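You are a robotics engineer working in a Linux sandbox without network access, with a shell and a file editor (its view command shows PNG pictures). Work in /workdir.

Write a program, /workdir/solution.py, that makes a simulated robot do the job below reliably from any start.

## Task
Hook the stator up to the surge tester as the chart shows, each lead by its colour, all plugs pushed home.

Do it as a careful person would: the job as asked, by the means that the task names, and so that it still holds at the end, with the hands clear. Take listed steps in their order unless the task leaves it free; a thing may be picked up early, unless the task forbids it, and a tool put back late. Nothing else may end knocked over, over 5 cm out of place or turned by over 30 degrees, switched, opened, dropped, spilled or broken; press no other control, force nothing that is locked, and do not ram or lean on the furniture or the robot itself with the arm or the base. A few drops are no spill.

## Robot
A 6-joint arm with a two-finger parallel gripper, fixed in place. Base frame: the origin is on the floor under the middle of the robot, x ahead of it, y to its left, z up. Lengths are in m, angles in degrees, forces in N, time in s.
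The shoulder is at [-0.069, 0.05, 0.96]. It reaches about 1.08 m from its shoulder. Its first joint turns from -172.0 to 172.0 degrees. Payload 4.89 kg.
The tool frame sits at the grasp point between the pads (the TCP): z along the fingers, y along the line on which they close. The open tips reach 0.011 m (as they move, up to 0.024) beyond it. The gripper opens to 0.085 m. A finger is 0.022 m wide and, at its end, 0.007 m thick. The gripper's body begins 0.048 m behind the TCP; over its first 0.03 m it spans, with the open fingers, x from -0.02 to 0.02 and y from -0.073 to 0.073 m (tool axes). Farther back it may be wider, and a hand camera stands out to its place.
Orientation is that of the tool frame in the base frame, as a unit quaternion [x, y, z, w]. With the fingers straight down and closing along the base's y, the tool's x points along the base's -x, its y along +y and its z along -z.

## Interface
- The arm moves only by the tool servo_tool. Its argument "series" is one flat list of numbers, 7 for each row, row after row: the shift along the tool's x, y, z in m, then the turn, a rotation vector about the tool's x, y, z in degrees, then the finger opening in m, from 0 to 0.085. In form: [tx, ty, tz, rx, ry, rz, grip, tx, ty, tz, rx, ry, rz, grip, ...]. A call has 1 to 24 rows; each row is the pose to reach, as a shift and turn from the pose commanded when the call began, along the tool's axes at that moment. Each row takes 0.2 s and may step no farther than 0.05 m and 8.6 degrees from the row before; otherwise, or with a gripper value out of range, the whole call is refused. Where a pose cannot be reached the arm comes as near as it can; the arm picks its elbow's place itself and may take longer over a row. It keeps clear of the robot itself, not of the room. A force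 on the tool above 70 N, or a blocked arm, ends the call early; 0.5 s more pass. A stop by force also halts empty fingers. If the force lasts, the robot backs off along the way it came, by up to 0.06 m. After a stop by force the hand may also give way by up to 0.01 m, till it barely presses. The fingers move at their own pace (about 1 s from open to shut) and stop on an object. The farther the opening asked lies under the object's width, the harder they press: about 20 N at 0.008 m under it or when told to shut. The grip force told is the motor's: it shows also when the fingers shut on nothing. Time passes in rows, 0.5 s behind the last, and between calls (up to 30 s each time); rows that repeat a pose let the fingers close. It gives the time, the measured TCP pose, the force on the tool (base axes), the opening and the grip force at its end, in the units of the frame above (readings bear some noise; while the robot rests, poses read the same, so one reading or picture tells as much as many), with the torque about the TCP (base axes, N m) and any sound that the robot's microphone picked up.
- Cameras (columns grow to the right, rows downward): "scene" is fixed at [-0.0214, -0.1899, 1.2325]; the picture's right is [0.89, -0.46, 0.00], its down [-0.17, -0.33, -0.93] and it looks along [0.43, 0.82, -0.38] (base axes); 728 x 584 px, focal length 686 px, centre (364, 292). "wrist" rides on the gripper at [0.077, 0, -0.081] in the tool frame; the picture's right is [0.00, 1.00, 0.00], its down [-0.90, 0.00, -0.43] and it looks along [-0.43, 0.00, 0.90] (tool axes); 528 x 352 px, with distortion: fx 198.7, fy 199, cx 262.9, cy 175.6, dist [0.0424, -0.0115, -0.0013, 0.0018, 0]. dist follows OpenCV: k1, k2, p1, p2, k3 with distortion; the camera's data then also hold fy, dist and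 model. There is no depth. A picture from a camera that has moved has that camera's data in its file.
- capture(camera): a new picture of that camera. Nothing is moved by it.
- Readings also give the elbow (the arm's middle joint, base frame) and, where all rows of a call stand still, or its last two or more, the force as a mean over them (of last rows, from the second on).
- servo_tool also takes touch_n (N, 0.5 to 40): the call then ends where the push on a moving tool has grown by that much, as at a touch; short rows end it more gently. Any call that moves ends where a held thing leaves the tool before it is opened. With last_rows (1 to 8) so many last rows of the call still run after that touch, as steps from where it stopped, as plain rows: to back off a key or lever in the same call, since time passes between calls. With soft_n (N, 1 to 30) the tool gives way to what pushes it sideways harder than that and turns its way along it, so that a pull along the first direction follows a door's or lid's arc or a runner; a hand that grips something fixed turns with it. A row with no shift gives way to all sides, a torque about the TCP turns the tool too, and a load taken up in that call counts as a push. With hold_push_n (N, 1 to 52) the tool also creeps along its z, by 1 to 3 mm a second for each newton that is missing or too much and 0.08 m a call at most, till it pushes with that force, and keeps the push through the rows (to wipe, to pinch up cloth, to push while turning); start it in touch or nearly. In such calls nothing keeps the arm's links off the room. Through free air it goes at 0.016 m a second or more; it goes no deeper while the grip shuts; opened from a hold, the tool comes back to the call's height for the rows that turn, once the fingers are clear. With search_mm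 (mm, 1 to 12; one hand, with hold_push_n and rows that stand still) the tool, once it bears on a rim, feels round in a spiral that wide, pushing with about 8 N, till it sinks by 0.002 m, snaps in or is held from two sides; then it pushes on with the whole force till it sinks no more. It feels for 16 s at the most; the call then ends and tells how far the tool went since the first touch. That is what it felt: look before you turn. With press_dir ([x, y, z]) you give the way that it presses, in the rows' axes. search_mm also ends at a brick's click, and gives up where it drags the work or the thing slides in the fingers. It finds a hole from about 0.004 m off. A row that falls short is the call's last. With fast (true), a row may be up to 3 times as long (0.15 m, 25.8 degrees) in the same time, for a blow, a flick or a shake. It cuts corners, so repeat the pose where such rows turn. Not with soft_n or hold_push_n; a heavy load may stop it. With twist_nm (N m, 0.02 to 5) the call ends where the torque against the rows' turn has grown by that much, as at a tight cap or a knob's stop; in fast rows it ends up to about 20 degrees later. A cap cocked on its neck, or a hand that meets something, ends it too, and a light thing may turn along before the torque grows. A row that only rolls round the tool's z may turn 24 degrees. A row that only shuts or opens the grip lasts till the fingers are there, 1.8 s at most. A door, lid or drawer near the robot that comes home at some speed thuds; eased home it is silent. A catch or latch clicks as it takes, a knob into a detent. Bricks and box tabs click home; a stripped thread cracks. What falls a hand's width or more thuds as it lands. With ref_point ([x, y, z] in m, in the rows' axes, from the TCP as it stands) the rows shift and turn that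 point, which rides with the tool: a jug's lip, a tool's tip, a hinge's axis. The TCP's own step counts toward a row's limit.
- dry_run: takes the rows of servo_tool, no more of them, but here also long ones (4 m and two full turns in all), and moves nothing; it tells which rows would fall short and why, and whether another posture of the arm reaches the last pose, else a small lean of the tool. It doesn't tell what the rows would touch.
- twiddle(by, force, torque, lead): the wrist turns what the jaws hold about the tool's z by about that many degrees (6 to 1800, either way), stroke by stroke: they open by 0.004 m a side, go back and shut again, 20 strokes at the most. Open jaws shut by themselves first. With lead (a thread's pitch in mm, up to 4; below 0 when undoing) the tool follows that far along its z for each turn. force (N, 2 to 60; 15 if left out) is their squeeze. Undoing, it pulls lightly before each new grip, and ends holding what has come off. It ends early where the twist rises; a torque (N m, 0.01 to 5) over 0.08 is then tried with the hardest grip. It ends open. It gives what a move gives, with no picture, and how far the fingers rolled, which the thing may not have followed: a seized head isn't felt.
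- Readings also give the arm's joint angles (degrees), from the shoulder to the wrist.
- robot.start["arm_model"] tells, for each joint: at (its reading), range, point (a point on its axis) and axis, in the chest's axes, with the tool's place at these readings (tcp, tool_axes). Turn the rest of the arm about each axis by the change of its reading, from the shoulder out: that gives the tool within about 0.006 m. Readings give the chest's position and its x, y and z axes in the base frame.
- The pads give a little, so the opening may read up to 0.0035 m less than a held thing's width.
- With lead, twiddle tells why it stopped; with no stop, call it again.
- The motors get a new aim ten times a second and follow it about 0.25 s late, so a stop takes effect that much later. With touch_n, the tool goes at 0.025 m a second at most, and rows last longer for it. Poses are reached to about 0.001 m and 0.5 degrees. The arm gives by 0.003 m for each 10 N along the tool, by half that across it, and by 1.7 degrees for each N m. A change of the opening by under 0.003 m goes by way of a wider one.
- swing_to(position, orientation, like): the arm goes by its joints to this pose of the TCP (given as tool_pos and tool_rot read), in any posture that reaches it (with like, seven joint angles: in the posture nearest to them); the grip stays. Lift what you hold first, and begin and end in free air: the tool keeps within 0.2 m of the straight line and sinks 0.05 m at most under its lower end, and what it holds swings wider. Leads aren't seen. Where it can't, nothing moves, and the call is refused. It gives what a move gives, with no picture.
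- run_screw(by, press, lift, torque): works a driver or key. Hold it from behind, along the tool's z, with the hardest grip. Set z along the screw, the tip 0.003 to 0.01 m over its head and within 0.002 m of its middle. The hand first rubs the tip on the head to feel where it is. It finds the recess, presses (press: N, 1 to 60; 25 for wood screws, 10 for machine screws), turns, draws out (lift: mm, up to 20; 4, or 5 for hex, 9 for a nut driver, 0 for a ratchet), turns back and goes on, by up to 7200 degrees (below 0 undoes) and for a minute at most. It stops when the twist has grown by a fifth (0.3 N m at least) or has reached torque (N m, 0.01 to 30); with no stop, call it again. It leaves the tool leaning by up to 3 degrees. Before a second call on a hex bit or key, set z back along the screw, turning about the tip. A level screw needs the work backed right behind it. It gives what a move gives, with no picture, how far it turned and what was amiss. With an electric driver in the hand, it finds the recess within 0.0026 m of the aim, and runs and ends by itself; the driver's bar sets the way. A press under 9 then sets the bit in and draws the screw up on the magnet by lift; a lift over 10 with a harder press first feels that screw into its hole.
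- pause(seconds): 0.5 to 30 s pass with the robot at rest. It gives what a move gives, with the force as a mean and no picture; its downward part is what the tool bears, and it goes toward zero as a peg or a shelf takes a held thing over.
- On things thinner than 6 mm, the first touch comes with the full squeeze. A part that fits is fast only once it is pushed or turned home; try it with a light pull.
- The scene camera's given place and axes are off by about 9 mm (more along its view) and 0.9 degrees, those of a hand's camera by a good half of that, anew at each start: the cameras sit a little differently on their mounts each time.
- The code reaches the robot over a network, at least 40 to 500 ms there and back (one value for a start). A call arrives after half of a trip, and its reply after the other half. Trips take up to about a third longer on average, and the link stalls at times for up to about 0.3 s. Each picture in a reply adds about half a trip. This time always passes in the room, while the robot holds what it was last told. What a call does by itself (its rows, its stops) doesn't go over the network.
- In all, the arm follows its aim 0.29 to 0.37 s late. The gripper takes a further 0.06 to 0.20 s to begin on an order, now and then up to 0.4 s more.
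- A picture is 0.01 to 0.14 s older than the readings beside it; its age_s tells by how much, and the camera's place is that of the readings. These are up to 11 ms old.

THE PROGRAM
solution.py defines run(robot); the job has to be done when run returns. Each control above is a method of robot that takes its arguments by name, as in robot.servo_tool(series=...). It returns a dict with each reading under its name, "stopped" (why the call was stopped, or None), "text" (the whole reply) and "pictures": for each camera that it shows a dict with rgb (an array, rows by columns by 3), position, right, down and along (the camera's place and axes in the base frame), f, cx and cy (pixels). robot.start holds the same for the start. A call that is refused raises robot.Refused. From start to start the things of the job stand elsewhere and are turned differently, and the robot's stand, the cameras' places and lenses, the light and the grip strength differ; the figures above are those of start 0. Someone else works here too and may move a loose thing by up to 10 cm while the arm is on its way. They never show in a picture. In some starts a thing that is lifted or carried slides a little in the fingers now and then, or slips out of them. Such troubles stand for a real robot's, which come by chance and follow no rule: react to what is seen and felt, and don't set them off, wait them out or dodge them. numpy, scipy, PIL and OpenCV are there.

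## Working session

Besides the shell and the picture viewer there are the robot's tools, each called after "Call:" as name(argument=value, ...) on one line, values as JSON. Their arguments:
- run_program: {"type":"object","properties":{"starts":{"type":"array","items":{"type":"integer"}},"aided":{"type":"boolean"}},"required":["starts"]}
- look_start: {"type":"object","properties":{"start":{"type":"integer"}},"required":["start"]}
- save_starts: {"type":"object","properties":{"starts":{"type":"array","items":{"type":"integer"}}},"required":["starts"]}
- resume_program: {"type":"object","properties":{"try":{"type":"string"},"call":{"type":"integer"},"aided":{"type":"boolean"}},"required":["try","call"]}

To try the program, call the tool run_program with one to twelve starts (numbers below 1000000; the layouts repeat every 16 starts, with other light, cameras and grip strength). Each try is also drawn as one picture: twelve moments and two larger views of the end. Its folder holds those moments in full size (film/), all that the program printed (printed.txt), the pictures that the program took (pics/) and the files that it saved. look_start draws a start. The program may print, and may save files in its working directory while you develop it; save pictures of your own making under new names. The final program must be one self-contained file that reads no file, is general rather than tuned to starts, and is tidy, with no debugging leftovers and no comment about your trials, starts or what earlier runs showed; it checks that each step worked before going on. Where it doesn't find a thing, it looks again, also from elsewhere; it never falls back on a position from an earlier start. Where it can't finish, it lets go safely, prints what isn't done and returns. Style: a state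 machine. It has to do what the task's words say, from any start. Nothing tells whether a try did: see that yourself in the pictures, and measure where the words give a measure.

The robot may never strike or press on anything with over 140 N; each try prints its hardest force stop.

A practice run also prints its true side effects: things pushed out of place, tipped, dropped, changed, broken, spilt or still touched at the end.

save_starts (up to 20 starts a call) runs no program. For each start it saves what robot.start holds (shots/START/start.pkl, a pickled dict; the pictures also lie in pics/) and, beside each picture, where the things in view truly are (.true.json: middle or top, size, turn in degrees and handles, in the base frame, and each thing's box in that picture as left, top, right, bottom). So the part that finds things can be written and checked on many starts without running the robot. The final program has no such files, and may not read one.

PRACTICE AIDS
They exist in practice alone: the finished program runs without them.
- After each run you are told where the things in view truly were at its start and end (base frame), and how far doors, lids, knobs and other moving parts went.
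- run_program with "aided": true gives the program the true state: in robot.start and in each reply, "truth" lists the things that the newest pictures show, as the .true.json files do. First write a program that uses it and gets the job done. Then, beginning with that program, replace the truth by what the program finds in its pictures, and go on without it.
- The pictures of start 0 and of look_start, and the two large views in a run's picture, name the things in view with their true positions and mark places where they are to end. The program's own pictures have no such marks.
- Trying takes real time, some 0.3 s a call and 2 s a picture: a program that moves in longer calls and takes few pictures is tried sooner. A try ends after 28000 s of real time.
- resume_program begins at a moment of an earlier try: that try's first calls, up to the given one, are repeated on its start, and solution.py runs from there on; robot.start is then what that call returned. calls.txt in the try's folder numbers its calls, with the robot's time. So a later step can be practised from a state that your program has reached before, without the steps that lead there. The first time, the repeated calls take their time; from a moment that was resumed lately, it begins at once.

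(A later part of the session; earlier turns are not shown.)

Call:
run_program(starts=[17,24,20,37])

```text
start 17: the program ran to its end; ended at 25 s after 20 calls; force stops 0; side effects: none; picture: runs/009_start17/film.png
truly, at the start (base frame, m): red test lead middle [0.312, -0.536, 0.743]; red test plug middle [0.494, -0.353, 0.746], turned -42.0 degrees; red test plug middle [0.129, -0.718, 0.746], turned -40.0 degrees; yellow test lead middle [0.327, -0.688, 0.743]; yellow test plug middle [0.468, -0.472, 0.746], turned -39.0 degrees; yellow test plug middle [0.195, -0.91, 0.746], turned 148.0 degrees; blue test lead middle [0.264, -0.526, 0.743]; blue test plug middle [0.439, -0.337, 0.746], turned -41.0 degrees; blue test plug middle [0.087, -0.714, 0.746], turned 128.0 degrees; black test lead middle [0.387, -0.695, 0.743]; black test plug middle [0.521, -0.474, 0.746], turned -29.0 degrees; black test plug middle [0.253, -0.915, 0.746], turned 0.0 degrees; green test lead middle [0.361, -0.534, 0.743]; green test plug middle [0.541, -0.349, 0.746], turned -42.0 degrees; green test plug middle [0.18, -0.718, 0.746], turned 123.0 degrees
truly, at the end (base frame, m): red test lead middle [0.312, -0.536, 0.743]; red test plug middle [0.494, -0.353, 0.746], turned -42.0 degrees; red test plug middle [0.129, -0.718, 0.746], turned -40.0 degrees; yellow test lead middle [0.327, -0.688, 0.743]; yellow test plug middle [0.468, -0.472, 0.746], turned -39.0 degrees; yellow test plug middle [0.195, -0.91, 0.746], turned 148.0 degrees; blue test lead middle [0.264, -0.526, 0.743]; blue test plug middle [0.439, -0.337, 0.746], turned -41.0 degrees; blue test plug middle [0.087, -0.714, 0.746], turned 128.0 degrees; black test lead middle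 [0.387, -0.695, 0.743]; black test plug middle [0.521, -0.474, 0.746], turned -29.0 degrees; black test plug middle [0.253, -0.915, 0.746], turned 0.0 degrees; green test lead middle [0.361, -0.534, 0.743]; green test plug middle [0.541, -0.349, 0.746], turned -42.0 degrees; green test plug middle [0.18, -0.718, 0.746], turned 123.0 degrees; surge tester middle [0.592, -0.617, 0.803], turned -135.0 degrees
mount [-0.001  -0.0036  0.0028 -0.0034  0.0122  0.005 ] miss 0.05 [27, 22]

start 24: the program ran to its end; ended at 32 s after 20 calls; force stops 0; side effects: none; picture: runs/009_start24/film.png
truly, at the start (base frame, m): red test lead middle [0.361, 0.415, 0.743]; red test plug middle [0.336, 0.672, 0.746], turned 8.0 degrees; red test plug middle [0.385, 0.158, 0.746], turned 12.0 degrees; yellow test lead middle [0.448, 0.415, 0.744]; yellow test plug middle [0.424, 0.669, 0.747], turned 175.0 degrees; yellow test plug middle [0.475, 0.162, 0.746], turned 6.0 degrees; blue test lead middle [0.304, 0.539, 0.743]; blue test plug middle [0.302, 0.797, 0.746], turned 3.0 degrees; blue test plug middle [0.306, 0.281, 0.746], turned 172.0 degrees; black test lead middle [0.458, 0.552, 0.743]; black test plug middle [0.45, 0.81, 0.746], turned 0.0 degrees; black test plug middle [0.485, 0.297, 0.747], turned -158.0 degrees; green test lead middle [0.407, 0.459, 0.743]; green test plug middle [0.379, 0.715, 0.746], turned 8.0 degrees; green test plug middle [0.432, 0.202, 0.746], turned 174.0 degrees
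truly, at the end (base frame, m): red test lead middle [0.361, 0.415, 0.743]; red test plug middle [0.336, 0.672, 0.746], turned 8.0 degrees; red test plug middle [0.385, 0.158, 0.746], turned 12.0 degrees; yellow test lead middle [0.448, 0.415, 0.744]; yellow test plug middle [0.424, 0.669, 0.747], turned 175.0 degrees; yellow test plug middle [0.475, 0.162, 0.746], turned 6.0 degrees; blue test lead middle [0.304, 0.539, 0.743]; blue test plug middle [0.302, 0.797, 0.746], turned 3.0 degrees; blue test plug middle [0.306, 0.281, 0.746], turned 172.0 degrees; black test lead middle [0.458, 0.552, 0.743]; black test plug middle [0.45, 0.81, 0.746], turned 0.0 degrees; black test plug middle [0.485, 0.297, 0.747], turned -158.0 degrees; green test lead middle [0.407, 0.459, 0.743]; green test plug middle [0.379, 0.715, 0.746], turned 8.0 degrees; green test plug middle [0.432, 0.202, 0.746], turned 174.0 degrees; surge tester middle [0.599, 0.641, 0.803], turned -75.0 degrees
mount [-0.0007 -0.0062 -0.0041  0.0046  0.0098 -0.0039] miss 0.06 [31, 21]

start 20: the program ran to its end; ended at 27 s after 20 calls; force stops 0; side effects: none; picture: runs/009_start20/film.png
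truly, at the start (base frame, m): red test lead middle [0.551, -0.289, 0.743]; red test plug middle [0.552, -0.031, 0.746], turned 2.0 degrees; red test plug middle [0.548, -0.547, 0.746], turned 9.0 degrees; yellow test lead middle [0.653, -0.179, 0.743]; yellow test plug middle [0.631, 0.078, 0.746], turned 5.0 degrees; yellow test plug middle [0.669, -0.437, 0.746], turned 177.0 degrees; blue test lead middle [0.58, -0.387, 0.744]; blue test plug middle [0.517, -0.137, 0.746], turned 13.0 degrees; blue test plug middle [0.641, -0.638, 0.746], turned -167.0 degrees; black test lead middle [0.698, -0.346, 0.743]; black test plug middle [0.661, -0.091, 0.746], turned 10.0 degrees; black test plug middle [0.733, -0.602, 0.746], turned 174.0 degrees; green test lead middle [0.635, -0.277, 0.743]; green test plug middle [0.591, -0.022, 0.746], turned 13.0 degrees; green test plug middle [0.68, -0.531, 0.746], turned 128.0 degrees
truly, at the end (base frame, m): red test lead middle [0.551, -0.289, 0.743]; red test plug middle [0.552, -0.031, 0.746], turned 2.0 degrees; red test plug middle [0.548, -0.547, 0.746], turned 9.0 degrees; yellow test lead middle [0.653, -0.179, 0.743]; yellow test plug middle [0.631, 0.078, 0.746], turned 5.0 degrees; yellow test plug middle [0.669, -0.437, 0.746], turned 177.0 degrees; blue test lead middle [0.58, -0.387, 0.744]; blue test plug middle [0.517, -0.137, 0.746], turned 13.0 degrees; blue test plug middle [0.641, -0.638, 0.746], turned -167.0 degrees; black test lead middle [0.698, -0.346, 0.743]; black test plug middle [0.661, -0.091, 0.746], turned 10.0 degrees; black test plug middle [0.733, -0.602, 0.746], turned 174.0 degrees; green test lead middle [0.635, -0.277, 0.743]; green test plug middle [0.591, -0.022, 0.746], turned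 13.0 degrees; green test plug middle [0.68, -0.531, 0.746], turned 128.0 degrees; surge tester middle [0.849, -0.165, 0.803], turned -93.0 degrees
mount [-0.0022 -0.0031  0.0106  0.0013  0.0038 -0.0044] miss 0.06 [22, 24]

start 37: the program ran to its end; ended at 2 s after 2 calls; force stops 0; side effects: none; picture: runs/009_start37/film.png
truly, at the start (base frame, m): red test lead middle [0.344, -0.526, 0.744]; red test plug middle [0.513, -0.333, 0.746], turned -40.0 degrees; red test plug middle [0.17, -0.713, 0.747], turned 160.0 degrees; yellow test lead middle [0.466, -0.561, 0.743]; yellow test plug middle [0.646, -0.381, 0.746], turned -41.0 degrees; yellow test plug middle [0.281, -0.733, 0.747], turned -63.0 degrees; blue test lead middle [0.29, -0.589, 0.744]; blue test plug middle [0.477, -0.413, 0.746], turned 136.0 degrees; blue test plug middle [0.106, -0.769, 0.746], turned -42.0 degrees; black test lead middle [0.358, -0.741, 0.743]; black test plug middle [0.544, -0.562, 0.746], turned -44.0 degrees; black test plug middle [0.173, -0.921, 0.746], turned 130.0 degrees; green test lead middle [0.396, -0.61, 0.744]; green test plug middle [0.609, -0.471, 0.746], turned -71.0 degrees; green test plug middle [0.197, -0.772, 0.746], turned 126.0 degrees; fan cowl middle [-0.007, -0.955, 0.755], turned -135.0 degrees
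truly, at the end (base frame, m): red test lead middle [0.344, -0.526, 0.744]; red test plug middle [0.513, -0.333, 0.746], turned -40.0 degrees; red test plug middle [0.17, -0.713, 0.747], turned 160.0 degrees; yellow test lead middle [0.466, -0.561, 0.743]; yellow test plug middle [0.646, -0.381, 0.746], turned -41.0 degrees; yellow test plug middle [0.281, -0.733, 0.747], turned -63.0 degrees; blue test lead middle [0.29, -0.589, 0.744]; blue test plug middle [0.477, -0.413, 0.746], turned 136.0 degrees; blue test plug middle [0.106, -0.769, 0.746], turned -42.0 degrees; black test lead middle [0.358, -0.741, 0.743]; black test plug middle [0.544, -0.562, 0.746], turned -44.0 degrees; black test plug middle [0.173, -0.921, 0.746], turned 130.0 degrees; green test lead middle [0.396, -0.61, 0.744]; green test plug middle [0.609, -0.471, 0.746], turned -71.0 degrees; green test plug middle [0.197, -0.772, 0.746], turned 126.0 degrees; fan cowl middle [-0.007, -0.955, 0.755], turned -135.0 degrees
not found [False, False]
```

```bash
cd /workdir; ls runs; grep '#' runs/*_start24/trace.txt
```

```text
002_start0
003_start0
004_start0
005_start0
006_start0
009_start17
009_start20
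009_start24
009_start37
# area [0.3628, 0.4651, 0.74] 0.0654
# [True, True] [array([ 5.26443273e-01,  6.15709043e-01,  7.81232223e-01,  2.55999828e-01,
# d 0.24 True
# [10, 5] [0.0012, -0.0014, -0.0015, 0.0084, 0.0035, -0.0008] 0.03
# d 0.22 True
# [15, 6] [-0.0012, -0.0051, -0.0047, 0.0046, 0.0104, -0.0025] 0.0434
# d 0.24 True
# [20, 6] [-0.001, -0.0051, -0.0046, 0.0054, 0.0105, -0.0017] 0.0445
# d 0.3 True
# [23, 11] [-0.0008, -0.0056, -0.0047, 0.0038, 0.0099, -0.0038] 0.0489
# d 0.22 True
# [26, 16] [-0.0008, -0.0061, -0.0043, 0.0043, 0.0095, -0.0036] 0.0463
# d 0.3 True
# [31, 21] [-0.0007, -0.0062, -0.0041, 0.0046, 0.0098, -0.0039] 0.0595
```

```bash
cd /workdir && ls . src dev runs && cat src/p1_base.py
```

```text
.:
dev
pics
runs
shots
solution.py
src
start0
tmp

dev:
ba0.py
ba1.py
base.py
cam.py
e1.py
e2.py
e3.py
e4.py
hooks.py
mont.py
t_area.py

runs:
002_start0
003_start0
004_start0
005_start0
006_start0
009_start17
009_start20
009_start24
009_start37

src:
p1_base.py
p2_panel.py
p4_arm.py
"""Hook the stator up to the surge tester: five leads, ten plugs."""
import cv2
import numpy as np
from scipy import ndimage
from scipy.optimize import least_squares, linear_sum_assignment
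from scipy.spatial.transform import Rotation

# Lengths are in metres, angles in radians, forces in newtons.
BENCH_Z = 0.74
SOCKET_HEIGHT, SOCKET_PITCH, RING_RADIUS, HOLE_RADIUS = 0.04, 0.04, 0.008, 0.0022
PANEL_WIDTH = 0.22
BODY_HALF, BODY_RADIUS, PIN_LENGTH, BOOT_LENGTH = 0.014, 0.0065, 0.013, 0.011
CABLE_RADIUS, LEAD_LENGTH = 0.0024, 0.47
COLOURS = ("red", "yellow", "green", "blue", "black")
HUES = {"red": (-3, 20), "yellow": (42, 22), "green": (115, 40), "blue": (215, 30)}
CAMERA_MOUNT = np.array([0.0768, 0.0, -0.0814])
UP = np.array([0.0, 0.0, 1.0])
rad = np.radians


def heading(yaw):
    return np.array([np.cos(yaw), np.sin(yaw), 0.0])


def left_of(yaw):
    return np.array([-np.sin(yaw), np.cos(yaw), 0.0])


def wrap(angle):
    return (angle + np.pi) % (2 * np.pi) - np.pi


def at_height(point, z):
    return np.array([point[0], point[1], z])


def turn(rotvec):
    return Rotation.from_rotvec(rotvec).as_matrix()


def turn_between(start, end):
    """The rotation vector, in the axes of `start`, that takes it to `end`."""
    return Rotation.from_matrix(start.T @ end).as_rotvec()


def hand_axes(yaw, tilt, roll=0.0):
    """Fingers down, tips ahead by `tilt` along `yaw`, camera behind; `roll` leans the hand to the right."""
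    ahead = heading(yaw)
    z = np.sin(tilt) * ahead - np.cos(tilt) * UP
    x = -np.cos(tilt) * ahead - np.sin(tilt) * UP
    return turn(ahead * roll) @ np.column_stack([x, np.cross(z, x), z])


def disc(radius):
    return cv2.getStructuringElement(cv2.MORPH_ELLIPSE, (2 * radius + 1, 2 * radius + 1))


# ---------------------------------------------------------------- the hand's shape

def tip_reach(opening):
    """How far the finger tips lie beyond the TCP."""
    return np.sqrt(0.0575 ** 2 - (opening / 2 - 0.0057) ** 2) - 0.033


def hand_parts(opening):
    """Convex parts of the fingers and the palm: (outline in the tool's y and z, half width in x)."""
    pad, tip = opening / 2, tip_reach(opening)
    swing = rad(32.7) - np.arcsin((pad - 0.0057) / 0.0575)
    knuckle_y, knuckle_z = 0.0306 + 0.0318 * np.cos(swing), -0.0835 + 0.0318 * np.sin(swing)
    side = [
        ([(pad, tip), (pad + 0.008, tip), (pad + 0.008, tip - 0.038), (pad, tip - 0.038)], 0.011),
        ([(pad + 0.006, tip - 0.005), (pad + 0.013, tip - 0.008), (pad + 0.015, tip - 0.04),
          (pad + 0.003, tip - 0.04)], 0.009),
        ([(pad + 0.002, tip - 0.039), (pad + 0.014, tip - 0.038), (pad + 0.032, tip - 0.048),
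          (pad + 0.028, tip - 0.058), (pad + 0.002, tip - 0.05)], 0.0145),
        ([(pad + 0.031, tip - 0.047), (knuckle_y + 0.007, knuckle_z), (knuckle_y, knuckle_z - 0.007),
          (pad + 0.019, tip - 0.052)], 0.0145),
        ([(pad + 0.001, tip - 0.043), (pad + 0.013, tip - 0.039), (0.021, -0.08), (0.007, -0.074)], 0.0195),
        ([(knuckle_y, knuckle_z + 0.005), (knuckle_y, knuckle_z - 0.007), (0.03, -0.091), (0.03, -0.075)], 0.014),
    ]
    parts = [(np.array(outline) * (sign, 1), half) for outline, half in side for sign in (1, -1)]
    palm = np.array([(-0.02, -0.047), (0.02, -0.047), (0.038, -0.064), (0.038, -0.1), (-0.038, -0.1), (-0.038, -0.064)])
    return parts + [(palm, 0.017)]


def prism_points(outline, half, spacing=0.008):
    """Points along the edges of an outline drawn out to either side in x."""
    rim = np.vstack([np.linspace(a, b, int(np.linalg.norm(b - a) / spacing) + 1, endpoint=False)
                     for a, b in zip(outline, np.roll(outline, -1, 0))])
    return np.vstack([np.column_stack([np.full(len(rim), x), rim]) for x in (-half, 0.0, half)])


def hand_points(opening):
    """Points on the whole hand with its camera and its side box, in the tool frame."""
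    points = [prism_points(*part) for part in hand_parts(opening)]
    around = np.linspace(0, 2 * np.pi, 16, endpoint=False)
    for z in np.arange(-0.092, -0.24, -0.02):
        points.append(np.column_stack([0.04 * np.cos(around), 0.04 * np.sin(around), np.full(16, z)]))
    cube = np.array([(x, y, z) for x in (-1, 0, 1) for y in (-1, 0, 1) for z in (-1, 0, 1)])
    points.append(cube * (0.012, 0.02, 0.021) + (-0.046, 0, -0.099))
    points.append(cube * (0.02, 0.018, 0.02) + (0.084, 0, -0.095))
    return np.vstack(points)


# ---------------------------------------------------------------- pictures

class View:
    """A picture and its camera. `mount` corrects the camera's told place: a shift and a turn in its own axes."""

    def __init__(self, picture, mount=None, tool=None, opening=None):
        self.rgb = np.asarray(picture["rgb"], np.float32)
        u, _, vt = np.linalg.svd(np.column_stack([picture["right"], picture["down"], picture["along"]]))
        self.told_axes, self.told_place = u @ vt, np.array(picture["position"], float)
        self.focal = np.array([picture["f"], picture.get("fy", picture["f"])], float)
        self.centre = np.array([picture["cx"], picture["cy"]], float)
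        self.dist = np.array(picture.get("dist", np.zeros(5)), float)
        self.size = np.array(self.rgb.shape[1::-1])
        self.tool, self.opening = tool, opening
        self.set_mount(np.zeros(6) if mount is None else mount)

    def set_mount(self, mount):
        self.place = self.told_place + self.told_axes @ mount[:3]
        self.axes = self.told_axes @ turn(mount[3:])

    def project(self, points):
        """Pixels of points; what lies behind or far beside the camera lands outside the picture."""
        local = (points - self.place) @ self.axes
        depth = np.maximum(local[..., 2], 1e-4)
        x, y = local[..., 0] / depth, local[..., 1] / depth
        k1, k2, p1, p2 = self.dist[:4]
        r2 = np.minimum(x * x + y * y, 3.2)
        scale = 1 + k1 * r2 + k2 * r2 * r2
        x, y = np.clip(x, -6, 6), np.clip(y, -6, 6)
        bent = np.stack([x * scale + 2 * p1 * x * y + p2 * (r2 + 2 * x * x),
                         y * scale + 2 * p2 * x * y + p1 * (r2 + 2 * y * y)], -1)
        return bent * self.focal + self.centre

    def rays(self, pixels):
        plain = (np.asarray(pixels, float).reshape(-1, 1, 2) - self.centre) / self.focal
        plain = cv2.undistortPoints(plain, np.eye(3), self.dist).reshape(-1, 2)
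        return np.column_stack([plain, np.ones(len(plain))]) @ self.axes.T

    def on_level(self, pixels, z):
        """Where the rays through these pixels meet the height z."""
        rays = self.rays(pixels)
        return self.place + rays * ((z - self.place[2]) / np.minimum(rays[:, 2:], -1e-3))

    def sample(self, image, points, outside=0.0):
        """An image of this view's size, read at a grid of points in space."""
        pixels = self.project(points).astype(np.float32)
        return cv2.remap(image, pixels[..., 0], pixels[..., 1], cv2.INTER_LINEAR,
                         borderMode=cv2.BORDER_CONSTANT, borderValue=outside)

    def hand_mask(self, margin=3):
        """The pixels that the hand may cover."""
        mask = np.zeros(self.rgb.shape[:2], np.uint8)
        if self.tool is not None:
            axes, tcp = self.tool
            for part in hand_parts(self.opening):
                pixels = self.project(prism_points(*part) @ axes.T + tcp)
                cv2.fillConvexPoly(mask, cv2.convexHull(np.round(pixels * 16).astype(np.int32)), 1, shift=4)
        return cv2.dilate(mask, disc(margin)) > 0


def tint(rgb, ground):
    """Hue (degrees) and strength of a colour's departure from the ground's colour, whatever the brightness."""
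    ratio = (rgb + 6) / (ground + 6)
    red, green, blue = np.moveaxis(ratio / ratio.sum(-1, keepdims=True), -1, 0)
    x, y = red - (green + blue) / 2, (green - blue) * 0.866
    return np.degrees(np.arctan2(y, x)), np.hypot(x, y)


def hue_masks(rgb, ground, least):
    """Per lead colour, the pixels that have its hue at least so strongly."""
    hue, strength = tint(rgb, ground)
    return {colour: (strength > least) & (np.abs((hue - middle + 180) % 360 - 180) < spread)
            for colour, (middle, spread) in HUES.items()}


def find_work_area(views):
    """Middle of the coloured leads on the bench and the yaw that faces across them, or None."""
    strands = []
    for view in views:
        ground = cv2.medianBlur(view.rgb.astype(np.uint8), 31).astype(np.float32)
        bluish = ground[..., 2] > 0.97 * ground[..., 1]
        for colour, mask in hue_masks(view.rgb, ground, 0.07).items():
            mask = (mask & bluish & (view.rgb.max(2) > 35)).astype(np.uint8)
            count, labels = cv2.connectedComponents(cv2.dilate(mask, disc(4)))
            for label in range(1, count):
                rows, columns = np.nonzero((labels == label) & (mask > 0))
                if len(rows) < 40:
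                    continue
                points = view.on_level(np.column_stack([columns, rows]), BENCH_Z)[:, :2]
                along = np.linalg.svd(points - points.mean(0), full_matrices=False)[2][0]
                offsets = (points - points.mean(0)) @ along
                middle, length = points.mean(0) + along * (offsets.max() + offsets.min()) / 2, np.ptp(offsets)
                if 0.15 < length < 1.4 * LEAD_LENGTH and 0.25 < np.linalg.norm(middle) < 1.05:
                    strands.append((colour, middle, np.arctan2(along[1], along[0]), length))
    groups = [[s for s in strands if np.linalg.norm(s[1] - middle) < 0.25 and abs(np.sin(s[2] - angle)) < 0.45]
              for _, middle, angle, _ in strands]
    groups = [group for group in groups if len({s[0] for s in group}) >= 3]
    if not groups:
        return None
    group = max(groups, key=lambda g: sum(s[3] ** 2 for s in g))
    weights = np.array([s[3] ** 3 for s in group])
    middle = at_height(np.average([s[1] for s in group], 0, weights), BENCH_Z)
    yaw = np.angle(np.sum(weights * np.exp(2j * np.array([s[2] for s in group])))) / 2 + np.pi / 2
    return middle, wrap(yaw if heading(yaw) @ middle > 0 else yaw + np.pi)
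```

```bash
cd /workdir && cat src/p2_panel.py src/p4_arm.py
```

```text
# ---------------------------------------------------------------- the two socket panels

PATCH_STEP = 0.0005
LABEL_RISE = 0.0205


def ring_pattern(shades, step, blur):
    """A socket's look from the front; `shades` are those of the face, the ring and the hole."""
    fine = np.arange(-64, 65) * 0.00025
    radius = np.hypot(*np.meshgrid(fine, fine))
    pattern = np.select([radius < HOLE_RADIUS, radius < RING_RADIUS], shades[:0:-1], shades[0]).astype(np.float32)
    pattern = cv2.GaussianBlur(pattern, (0, 0), blur / 0.00025)
    half, stride = int(0.0112 / step), round(step / 0.00025)
    picks = 64 + stride * np.arange(-half, half + 1)
    return pattern[np.ix_(picks, picks)]


def peak_offset(before, at, after):
    return 0.5 * (before - after) / min(before - 2 * at + after, -1e-9)


class Panel:
    """The front of a box with a row of five sockets. `pose`: the middle socket, the yaw into it, the row's slope."""

    def __init__(self, name, shades, depth, height, tower=None):
        self.name, self.shades, self.depth, self.height, self.tower = name, shades, depth, height, tower
        self.pose, self.labels = None, None

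    @property
    def yaw(self):
        return self.pose[3]

    def point(self, right, rise=0.0, pose=None):
        """Points on the face, to the right of the middle socket and above it."""
        pose = self.pose if pose is None else pose
        right, rise = np.asarray(right, float)[..., None], np.asarray(rise, float)[..., None]
        return pose[:3] - right * left_of(pose[3]) + (rise + right * pose[4]) * UP

    def socket(self, index):
        return self.point((index - 2) * SOCKET_PITCH)

    def distance(self, points):
        """How far points are from the box and from what stands on it."""
        ahead, aside = (points - self.pose[:3]) @ heading(self.yaw), (points - self.pose[:3]) @ left_of(self.yaw)
        height = points[..., 2] - self.pose[2] + SOCKET_HEIGHT
        blocks = [(0.0, self.depth, PANEL_WIDTH / 2, self.height)] + ([self.tower] if self.tower else [])
        distances = []
        for front, back, half_width, top in blocks:
            beyond = np.stack([np.maximum(front - ahead, ahead - back), np.abs(aside) - half_width, height - top])
            distances.append(np.linalg.norm(np.maximum(beyond, 0), axis=0) + np.minimum(beyond.max(0), 0))
        return np.min(distances, 0)

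    def marks(self, step, blur):
        """What can be told apart on the face, as (right, rise, pattern): the rings and, once seen, the labels."""
        rights = (np.arange(5) - 2) * SOCKET_PITCH
        ring = ring_pattern(self.shades, step, blur)
        marks = [(right, 0.0, ring) for right in rights]
        stride = round(step / PATCH_STEP)
        for right, label in zip(rights, self.labels or ()):
            smooth = cv2.GaussianBlur(label, (0, 0), 0.5 * stride)
            rows, columns = (size // 2 % stride for size in label.shape)
            marks.append((right, LABEL_RISE, smooth[rows::stride, columns::stride]))
        return marks

    def patch(self, view, image, right, rise, half_size, outside=0.0):
        """A piece of the face as seen from the front, row 0 at the top."""
        rows, columns = np.mgrid[-half_size[0]:half_size[0] + 1, -half_size[1]:half_size[1] + 1] * PATCH_STEP
        return view.sample(image, self.point(right + columns, rise - rows), outside)

    def sight(self, view, window):
        """The marks that show in this view within `window` of their places, as (view, right, rise, pixel)."""
        to_face = self.pose[:3] - view.place
        if to_face @ heading(self.yaw) < 0.35 * np.linalg.norm(to_face):
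            return []
        grey = view.rgb.mean(2)
        hidden = view.hand_mask(2).astype(np.float32)
        margin, sightings = int(window / PATCH_STEP), []
        for right, rise, pattern in self.marks(PATCH_STEP, 0.75 * np.linalg.norm(to_face) / view.focal[0]):
            half_size = np.array(pattern.shape) // 2 + margin
            scores = cv2.matchTemplate(self.patch(view, grey, right, rise, half_size), pattern, cv2.TM_CCOEFF_NORMED)
            _, best, _, (column, row) = cv2.minMaxLoc(scores)
            if best < 0.84 or min(row, column) == 0 or max(row, column) == 2 * margin:
                continue
            seen_right = right + (column - margin + peak_offset(*scores[row, column - 1:column + 2])) * PATCH_STEP
            seen_rise = rise - (row - margin + peak_offset(*scores[row - 1:row + 2, column])) * PATCH_STEP
            if self.patch(view, hidden, seen_right, seen_rise, np.array(pattern.shape) // 2 - 4, 1.0).mean() < 0.02:
                sightings.append((view, right, rise, view.project(self.point(seen_right, seen_rise))))
        return sightings

    def misses(self, sightings, pose):
        """Pixels between where the marks were seen and where this pose puts them."""
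        return np.array([view.project(self.point(right, rise, pose)) - pixel
                         for view, right, rise, pixel in sightings]).ravel()

    def search(self, view, around, yaw):
        """Look for the panel all over the bench near `around`; sets the pose and tells whether it was found."""
        step = 0.0015
        ahead, right = np.meshgrid(np.arange(-0.2, 0.25, step), np.arange(-0.5, 0.5, step), indexing="ij")
        level = at_height(around, BENCH_Z + SOCKET_HEIGHT)
        grid = level + ahead[..., None] * heading(yaw) - right[..., None] * left_of(yaw)
        grey = view.rgb.mean(2)
        marks = self.marks(step, 0.0013)
        maps = {}
        for _, rise, pattern in marks:
            if id(pattern) not in maps:
                maps[id(pattern)] = ndimage.maximum_filter(match_upright(view, grey, grid, rise, pattern, step), 3)
        turns = rad(np.arange(-50, 50.1, 1.0))[:, None]
        best = (0.0, None)
        for anchor, _, pattern in marks:
            rows, columns = strongest_peaks(maps[id(pattern)], 30)
            score = 0.0
            for offset, _, other in marks:
                places = np.broadcast_arrays(rows + (offset - anchor) * np.sin(turns) / step,
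                                             columns + (offset - anchor) * np.cos(turns) / step)
                score = score + np.maximum(ndimage.map_coordinates(maps[id(other)], places, order=1) - 0.45, 0)
            which, peak = np.unravel_index(np.argmax(score), score.shape)
            if score[which, peak] > best[0]:
                facing = yaw + turns[which, 0]
                middle = grid[rows[peak], columns[peak]] + anchor * left_of(facing)
                best = (score[which, peak], np.r_[middle, facing, 0.0])
        if best[0] < 1.0:
            return False
        before, self.pose = self.pose, best[1]
        sightings = self.sight(view, 0.008)
        if len(sightings) < 5 or not self.fit(sightings, (0.02, 0.02, 0.002, 0.2, 0.005)):
            self.pose = before
            return False
        return True

    def fit(self, sightings, spread):
        """Move the pose, by about `spread` at most, to agree with the sightings; tells whether they then do."""
        result = least_squares(lambda change: np.r_[self.misses(sightings, self.pose + change * spread) / 0.25, change],
                               np.zeros(5), loss="soft_l1")
        pose = self.pose + result.x * spread
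        if np.median(np.abs(self.misses(sightings, pose))) > 0.5:
            return False
        self.pose = pose
        return True

    def learn_labels(self, view):
        grey = view.rgb.mean(2)
        self.labels = [self.patch(view, grey, (index - 2) * SOCKET_PITCH, LABEL_RISE, (18, 39)) for index in range(5)]


def match_upright(view, grey, grid, rise, pattern, step):
    """Correlation of the picture with a pattern that stands upright `rise` above each point of a level grid."""
    centred = (pattern - pattern.mean()).astype(np.float32)
    flat = np.ones((1, pattern.shape[1]), np.float32)
    total = squares = product = 0.0
    for row, weights in enumerate(centred):
        layer = view.sample(grey, grid + (rise + (len(pattern) // 2 - row) * step) * UP)
        total = total + cv2.filter2D(layer, -1, flat)
        squares = squares + cv2.filter2D(layer * layer, -1, flat)
        product = product + cv2.filter2D(layer, -1, weights[None])
    variation = np.maximum(squares - total ** 2 / pattern.size, 0) + 9.0 * pattern.size
    return product / np.sqrt(variation * np.sum(centred ** 2))


def strongest_peaks(scores, count):
    labels, found = ndimage.label(scores == ndimage.maximum_filter(scores, 9))
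    rows, columns = np.round(ndimage.center_of_mass(labels > 0, labels, range(1, found + 1))).astype(int).T
    order = np.argsort(-scores[rows, columns])[:count]
    return rows[order], columns[order]


def calibrate(panels, sightings, mount):
    """Fit the hand camera's mount and the panels' poses to all sightings; returns the mount and the typical miss."""
    views = {sighting[0] for seen in sightings for sighting in seen}
    mount_spread = np.repeat([0.005, 0.01], 3)

    def misses(values):
        for view in views:
            view.set_mount(values[:6])
        return np.concatenate([panel.misses(seen, pose)
                               for panel, seen, pose in zip(panels, sightings, values[6:].reshape(-1, 5))])

    def residuals(values):
        poses = values[6:].reshape(-1, 5)
        return np.r_[misses(values) / 0.25, values[:6] / mount_spread,
                     (poses[:, 2] - BENCH_Z - SOCKET_HEIGHT) / 0.001, poses[:, 4] / 0.005]

    start = np.concatenate([mount] + [panel.pose for panel in panels])
    values = least_squares(residuals, start, x_scale=0.001, loss="soft_l1").x
    for panel, pose in zip(panels, values[6:].reshape(-1, 5)):
        panel.pose = pose
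    return values[:6], np.median(np.abs(misses(values)))


# ---------------------------------------------------------------- the arm

class Pose:
    """A place of the TCP and the hand's yaw, tilt and roll there (see hand_axes)."""

    def __init__(self, place, yaw, tilt=0.0, roll=0.0):
        self.place, self.yaw, self.tilt, self.roll = np.array(place, float), yaw, tilt, roll
        self.axes = hand_axes(yaw, tilt, roll)

    @classmethod
    def from_axes(cls, place, axes):
        yaw, roll, pitch = Rotation.from_matrix(axes * (-1, 1, -1)).as_euler("ZXY")
        return cls(place, yaw, -pitch, roll)

    @classmethod
    def with_camera_at(cls, camera, yaw, tilt=0.0, roll=0.0):
        return cls(camera - hand_axes(yaw, tilt, roll) @ CAMERA_MOUNT, yaw, tilt, roll)

    def shifted(self, shift):
        return Pose(self.place + shift, self.yaw, self.tilt, self.roll)

    def raised_to(self, z):
        return self.shifted(max(z - self.place[2], 0.0) * UP)

    def carry(self, points):
        """Points of the tool frame in the base frame."""
        return points @ self.axes.T + self.place


class Arm:
    """Moves, readings and pictures. Places are counted as the hand camera's data count them."""

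    def __init__(self, robot):
        self.robot, self.model = robot, robot.start["arm_model"]
        self.chest = np.array(robot.start["chest position"])
        self.mount, self.offset = np.zeros(6), np.zeros(3)
        self.sounds = []
        self._read(robot.start)
        self.offset = robot.start["pictures"]["wrist"]["position"] - self.pose.carry(CAMERA_MOUNT)
        self._read(robot.start)
        self.grip = min(self.opening, 0.085)

    def _read(self, reply):
        self.pose = Pose.from_axes(reply["tool_pos"] + self.offset, Rotation.from_quat(reply["tool_rot"]).as_matrix())
        self.opening = reply["grip_width"]
        self.force = np.array(reply.get("mean force", reply["force"]))
        self.joints = rad(reply["joint angles"])
        if reply.get("heard"):
            self.sounds.append(str(reply["heard"]))

    def _servo(self, rows, **options):
        """Run rows of (shift, turn) in the tool's axes; tells whether they all ran."""
        series = [float(value) for shift, rotvec in rows for value in (*shift, *np.degrees(rotvec), self.grip)]
        self.reply = self.robot.servo_tool(series=series, **options)
        self._read(self.reply)
        return not self.reply["stopped"]

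    def follow(self, goals, stride=0.04, **options):
        """Go straight from goal to goal; tells whether the last one was reached."""
        steps = []
        for start, goal in zip([self.pose] + goals, goals):
            steps += self.steps(start, goal, stride)
        base = self.pose
        for first in range(0, len(steps), 22):
            part = steps[first:first + 22]
            rows = [(base.axes.T @ (pose.place - base.place), turn_between(base.axes, pose.axes)) for pose in part]
            base = part[-1]
            if not self._servo(rows, **options) or np.linalg.norm(self.pose.place - base.place) > 0.012:
                return False
        return True

    def settle(self, goal, **options):
        """Go to a goal and take out what the arm falls short by."""
        for _ in range(3):
            if not self.follow([goal], 0.02, **options):
                return False
            if np.linalg.norm(self.pose.place - goal.place) < 0.0006:
                break
        return True

    def nudge(self, shift, stride=0.01, rest=0, **options):
        """Shift the commanded pose, whatever the tool bears on, then stand still for `rest` rows."""
        local = self.pose.axes.T @ shift
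        count = min(int(np.linalg.norm(shift) / stride) + 1, 24 - rest)
        parts = list(np.arange(1, count + 1) / count) + [1.0] * rest
        return self._servo([(local * part, np.zeros(3)) for part in parts], **options)

        self.grip = opening
        self.nudge(np.zeros(3), rest=2)

    def look(self):
        picture = self.robot.capture(camera="wrist")["pictures"]["wrist"]
        view = View(picture, self.mount, opening=self.opening)
        view.tool = self.pose.axes, view.told_place - self.pose.axes @ CAMERA_MOUNT
        return view

    def _forward(self, joints):
        """The tool's axes and place at these joint angles, and how each joint moves it."""
        rotation, shift, lines = np.eye(3), self.chest.copy(), []
        for angle, point, axis in zip(joints - rad(self.model["at"]), self.model["point"], self.model["axis"]):
            lines.append((rotation @ point + shift, rotation @ axis))
            step = turn(np.multiply(axis, angle))
            rotation, shift = rotation @ step, shift + rotation @ (point - step @ point)
        place = rotation @ self.model["tcp"] + shift
        points, axes = np.array(lines).transpose(1, 0, 2)
        jacobian = np.hstack([np.cross(axes, place - points), 0.3 * axes]).T
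        return rotation @ np.array(self.model["tool_axes"]).T, place, jacobian

    def joints_at(self, pose):
        """The joint angles for a pose in the working posture, or None if it is out of reach or near a joint's end."""
        bearing = np.arctan2(pose.place[1], pose.place[0]) - 0.2
        joints = np.r_[bearing, rad([25, 0, 90, 115, 90]), bearing - pose.yaw]
        low, high = rad(self.model["range"]).T + rad([[4, 4, 0, 14, 4, 4, 4], [-4, -4, 0, -4, -4, -4, -4]])
        for _ in range(25):
            axes, place, jacobian = self._forward(joints)
            error = np.r_[pose.place - place, 0.3 * axes @ turn_between(axes, pose.axes)]
            if np.linalg.norm(error) < 0.0005:
                joints[6] = wrap(joints[6])
                return joints if low[6] <= joints[6] <= high[6] else None
            change = jacobian.T @ np.linalg.solve(jacobian @ jacobian.T + 1e-4 * np.eye(6), error)
            joints += change * min(1, 0.5 / np.abs(change).max())
            joints[:6] = np.clip(joints[:6], low[:6], high[:6])
        return None

    def reaches(self, pose):
        return self.joints_at(pose) is not None

    def steps(self, start, goal, stride):
        """Poses on the straight way from start to goal, turning the way round that the last joint allows."""
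        yaw_change = wrap(goal.yaw - start.yaw)
        if abs(yaw_change) > rad(8) or np.linalg.norm(goal.place - start.place) > 0.1:
            first = self.joints if start is self.pose else self.joints_at(start)
            last = self.joints_at(goal)
            if first is not None and last is not None:
                about = (last[0] - last[6]) - (first[0] - first[6])
                yaw_change = about + wrap(yaw_change - about)
        angles = np.array([yaw_change, goal.tilt - start.tilt, goal.roll - start.roll])
        shift = goal.place - start.place
        count = int(max(np.linalg.norm(shift) / stride, np.abs(angles).sum() / rad(8))) + 1
        return [Pose(start.place + shift * part, *((start.yaw, start.tilt, start.roll) + angles * part))
                for part in np.arange(1, count + 1) / count]
```

```bash
cd /workdir && cat dev/hooks.py dev/e4.py; cat runs/009_start37/trace.txt; cat runs/009_start37/printed.txt | tail; ls runs/009_start37
```

```text
# ======== development hooks
import pickle as _pk, time as _tm
class _Rec:
    def __init__(s, robot):
        s._r = robot; s.start = robot.start; s.Refused = robot.Refused; s.n = 0
        s.f = open('trace.txt', 'w'); s.p = open('calls.pkl', 'wb')
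        _pk.dump((0, 'start', {}, {k: v for k, v in robot.start.items() if k != 'pictures'}), s.p)
    def note(s, *a):
        s.f.write('# ' + ' '.join(str(np.round(x, 4).tolist()) if isinstance(x, (np.ndarray, float)) else str(x) for x in a) + '\n'); s.f.flush()
    def keep(s, name, obj):
        _pk.dump((s.n, 'keep', name, obj), s.p); s.p.flush()
    def __getattr__(s, name):
        def call(**kw):
            d = getattr(s._r, name)(**kw); s.n += 1
            _pk.dump((s.n, name, kw, {k: v for k, v in d.items() if k != 'pictures'}), s.p); s.p.flush()
            if 'tool_pos' in d:
                o = {k: (np.round(v, 2).tolist() if k == 'press_dir' else v) for k, v in kw.items() if k != 'series'}
                known = ('text','truth','pictures','tool_pos','tool_rot','elbow','chest position','chest axes','time_s','joint angles','stops so far',"joints allow a turn about the tool's z of",'force','mean force','wrist_torque','grip_width','grip_force')
                e = {k: str(v)[:(60 if k == 'stopped' else 200)] for k, v in d.items() if k not in known and v is not None and not k.startswith('stopped in')}
                s.f.write(f"{s.n} t{d['time_s']} r{len(kw.get('series', []))//7} {o or ''} p{d['tool_pos']} F{np.round(d.get('mean force', d['force']),1).tolist()} w{d['grip_width']} g{d['grip_force']} {e or ''}\n")
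            else: s.f.write(f"{s.n} {name} {kw.get('camera','')}\n")
            s.f.flush()
            return d
        return call
def run(robot):
    robot=_Rec(robot); arm=Arm(robot)
    area=find_work_area([View(p) for p in robot.start['pictures'].values()])
    middle,yaw=area; robot.note('area',middle,yaw)
    panels=[Panel('tester',(1.0,0.6,0.17),0.17,0.125),Panel('stator',(0.35,1.0,0.2),0.19,0.075,(0.012,0.19,0.09,0.185))]
    arm.grip=0.085
    f=heading(yaw)
    arm.follow([Pose.with_camera_at(middle-0.11*f+0.3*UP,yaw,rad(22))])
    views=[arm.look()]; robot.keep('view',(views[0].tool,arm.opening))
    t=_tm.process_time()
    ok=[p.search(views[0],middle+0.15*f,yaw) for p in panels]; robot.note(ok,[p.pose for p in panels],_tm.process_time()-t)
    if not all(ok): print('not found',ok); return
    seen=[p.sight(views[0],0.008) for p in panels]
    for p in panels:
        for dy,tilt,roll,d in [(-30,15,-10,0.24),(0,30,0,0.22),(30,15,10,0.24)]:
            axes=hand_axes(p.yaw+rad(dy),rad(tilt),rad(roll)); look=axes@[-0.3,0,0.954]
            while True:
                pose=Pose.with_camera_at(p.pose[:3]-look*d,p.yaw+rad(dy),rad(tilt),rad(roll))
                if min(q.distance(pose.carry(hand_points(0.085))).min() for q in panels)>0.03: break
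                d+=0.01
            robot.note('d',d,arm.reaches(pose))
            arm.follow([pose]); v=arm.look(); views.append(v)
            for q,s in zip(panels,seen): s+=q.sight(v,0.012)
            arm.mount,miss=calibrate(panels,seen,arm.mount); robot.note([len(s) for s in seen],arm.mount,miss)
    robot.keep('cal',(arm.mount,arm.offset,[p.pose for p in panels],middle,yaw))
    print('mount',np.round(arm.mount,4),'miss',round(miss,2),[len(s) for s in seen])
    front=np.mean([p.pose[:3] for p in panels],0); front[2]=BENCH_Z
    for side in (-0.24,0,0.24):
        arm.follow([Pose.with_camera_at(front-0.17*f+side*left_of(yaw)+0.31*UP,yaw,0)]); arm.look()
# area [0.3659, -0.5806, 0.74] -0.809
1 t1.2 r15  p[-0.1861, -0.7533, 1.0252] F[0.5, 0.4, -1.0] w0.0849 g0.1 {'out of reach, approached as far as the arm can': "row 1 (row 1: the arm would meet the robot's body; short by 0.037 m and 3.0 degrees)"}
2 capture wrist
# [False, False] [None, None] 0.8445
not found [False, False]
calls.pkl
calls.txt
film
film.png
pics
printed.txt
solution.py
trace.txt
```

```bash
cd /workdir && python3 - <<'E'
import pickle,numpy as np,glob
for s in range(16):
    d=pickle.load(open(f'shots/{s}/start.pkl','rb'))
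    print(s,d['tool_pos'],np.round(d['tool_rot'],2),d['joint angles'])
d=pickle.load(open(f'shots/37/start.pkl','rb'))
print(d['tool_pos'],np.round(d['tool_rot'],2),d['joint angles']); print(d['arm_model'])
f=open('runs/009_start37/calls.pkl','rb')
pickle.load(f); x=pickle.load(f); print(np.round(np.reshape(x[2]['series'],(-1,7)),3)); print(x[3]['text'])
E
```

```text
0 [0.1372, 0.5678, 1.0689] [0. 1. 0. 0.] [68.7, 9.6, 0.0, 90.4, 100.0, 90.0, 68.7]
1 [-0.0497, -0.558, 1.1289] [0. 1. 0. 0.] [-114.7, 8.2, 0.0, 83.2, 91.4, 90.0, -114.7]
2 [0.2068, 0.4038, 1.0998] [0. 1. 0. 0.] [51.8, -11.1, 0.0, 106.3, 95.1, 90.0, 51.8]
3 [-0.0616, 0.5916, 1.0517] [-0.  1.  0.  0.] [88.8, 14.3, 0.0, 87.3, 101.6, 90.0, 88.7]
4 [0.3133, -0.4982, 1.1443] [0. 1. 0. 0.] [-76.9, 6.9, 0.0, 82.5, 89.4, 90.0, -76.9]
5 [0.36, -0.4795, 1.0713] [0. 1. 0. 0.] [-71.7, 8.6, 0.0, 91.3, 99.8, 90.0, -71.7]
6 [0.5473, 0.1214, 1.0762] [0. 1. 0. 0.] [-1.5, -0.3, 0.0, 100.1, 99.8, 90.0, -1.5]
7 [0.4405, 0.453, 1.0882] [0. 1. 0. 0.] [36.9, 11.8, 0.0, 84.9, 96.7, 90.0, 36.8]
8 [0.4537, 0.14, 1.1278] [0. 1. 0. 0.] [0.9, -13.1, 0.0, 103.7, 90.6, 90.0, 0.8]
9 [0.5591, 0.1636, 1.0993] [0. 1. 0. 0.] [3.4, 2.5, 0.0, 93.9, 96.3, 90.0, 3.3]
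10 [0.3983, 0.4646, 1.1017] [0. 1. 0. 0.] [40.4, 9.3, 0.0, 85.9, 95.2, 90.0, 40.4]
11 [0.2161, 0.4676, 1.1052] [0. 1. 0. 0.] [55.8, -2.1, 0.0, 97.6, 95.5, 90.0, 55.8]
12 [0.3543, 0.5155, 1.0542] [0. 1. 0. 0.] [47.3, 12.8, 0.0, 88.6, 101.5, 90.0, 47.3]
13 [0.1012, 0.4979, 1.0555] [0. 1. 0. 0.] [69.7, -0.1, 0.0, 103.0, 102.9, 90.0, 69.7]
14 [0.1054, 0.4813, 1.0923] [0. 1. 0. 0.] [68.5, -3.3, 0.0, 100.6, 97.3, 90.0, 68.5]
15 [0.0845, 0.4541, 1.0614] [0. 1. 0. 0.] [69.8, -6.7, 0.0, 108.3, 101.6, 90.0, 69.8]
[-0.1862, -0.7533, 1.0252] [0. 1. 0. 0.] [-117.8, 42.9, 0.0, 47.8, 90.7, 90.0, -117.8]
{'at': [-117.83, 42.85, 0.0, 47.81, 90.7, 90.0, -117.81], 'range': [[-170.0, 170.0], [-95.0, 112.0], [0.0, 0.0], [2.0, 164.0], [-66.0, 273.0], [-170.0, 170.0], [-175.0, 175.0]], 'point': [[0.06, 0.0, 0.0], [0.182, -0.0644, 0.0], [0.182, -0.0644, 0.0], [-0.0688, -0.2589, 0.3116], [-0.2517, -0.6055, 0.307], [-0.1394, -0.6648, 0.307], [-0.1861, -0.7533, 0.2071]], 'axis': [[0.0, 0.0, 1.0], [0.8843, -0.4668, 0.0], [0.0, 0.0, 0.0], [0.8843, -0.4668, 0.0], [-0.8843, 0.4668, 0.0], [0.4668, 0.8843, -0.0006], [-0.0002, -0.0006, -1.0]], 'slides': [False, False, False, False, False, False, False], 'tcp': [-0.1862, -0.7534, 0.065], 'tool_axes': [[-1.0, 0.0003, 0.0002], [0.0004, 1.0, -0.0006], [-0.0002, -0.0006, -1.0]]}
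[[-3.6000e-02  1.2000e-02  2.0000e-03  4.0000e-02 -1.4660e+00  3.0900e+00
   8.5000e-02]
 [-7.3000e-02  2.4000e-02  4.0000e-03  1.5800e-01 -2.9300e+00  6.1790e+00
   8.5000e-02]
 [-1.0900e-01  3.6000e-02  6.0000e-03  3.5600e-01 -4.3900e+00  9.2660e+00
   8.5000e-02]
 [-1.4600e-01  4.8000e-02  8.0000e-03  6.3300e-01 -5.8440e+00  1.2351e+01
   8.5000e-02]
 [-1.8200e-01  6.0000e-02  1.1000e-02  9.8900e-01 -7.2890e+00  1.5431e+01
   8.5000e-02]
 [-2.1900e-01  7.2000e-02  1.3000e-02  1.4240e+00 -8.7230e+00  1.8505e+01
   8.5000e-02]
 [-2.5500e-01  8.4000e-02  1.5000e-02  1.9380e+00 -1.0144e+01  2.1574e+01
   8.5000e-02]
 [-2.9100e-01  9.6000e-02  1.7000e-02  2.5310e+00 -1.1550e+01  2.4636e+01
   8.5000e-02]
 [-3.2800e-01  1.0800e-01  1.9000e-02  3.2040e+00 -1.2939e+01  2.7689e+01
   8.5000e-02]
 [-3.6400e-01  1.2000e-01  2.1000e-02  3.9550e+00 -1.4309e+01  3.0733e+01
   8.5000e-02]
 [-4.0100e-01  1.3200e-01  2.3000e-02  4.7860e+00 -1.5656e+01  3.3766e+01
   8.5000e-02]
 [-4.3700e-01  1.4400e-01  2.5000e-02  5.6950e+00 -1.6979e+01  3.6788e+01
   8.5000e-02]
 [-4.7400e-01  1.5600e-01  2.8000e-02  6.6840e+00 -1.8276e+01  3.9797e+01
   8.5000e-02]
 [-5.1000e-01  1.6800e-01  3.0000e-02  7.7510e+00 -1.9544e+01  4.2792e+01
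   8.5000e-02]
 [-5.4600e-01  1.8000e-01  3.2000e-02  8.8970e+00 -2.0781e+01  4.5772e+01
   8.5000e-02]]
time_s: 1.2
tool_pos: [-0.1861, -0.7533, 1.0252]
tool_rot: [0.0, 1.0, 0.0, 0.0]
force: [0.5, 0.4, -1.0]
wrist_torque: [-0.01, 0.01, -0.01]
grip_width: 0.0849
grip_force: 0.1
joint angles: [-117.8, 42.9, 0.0, 47.8, 90.7, 90.0, -117.8]
elbow: [-0.0691, -0.258, 1.272]
out of reach, approached as far as the arm can: row 1 (row 1: the arm would meet the robot's body; short by 0.037 m and 3.0 degrees)
joints allow a turn about the tool's z of: [290.0, -50.0]
chest position: [0.0002, 0.0001, 0.96]
chest axes: [[1.0, 0.0, 0.0], [0.0, 1.0, 0.0], [0.0, 0.0, 1.0]]
```

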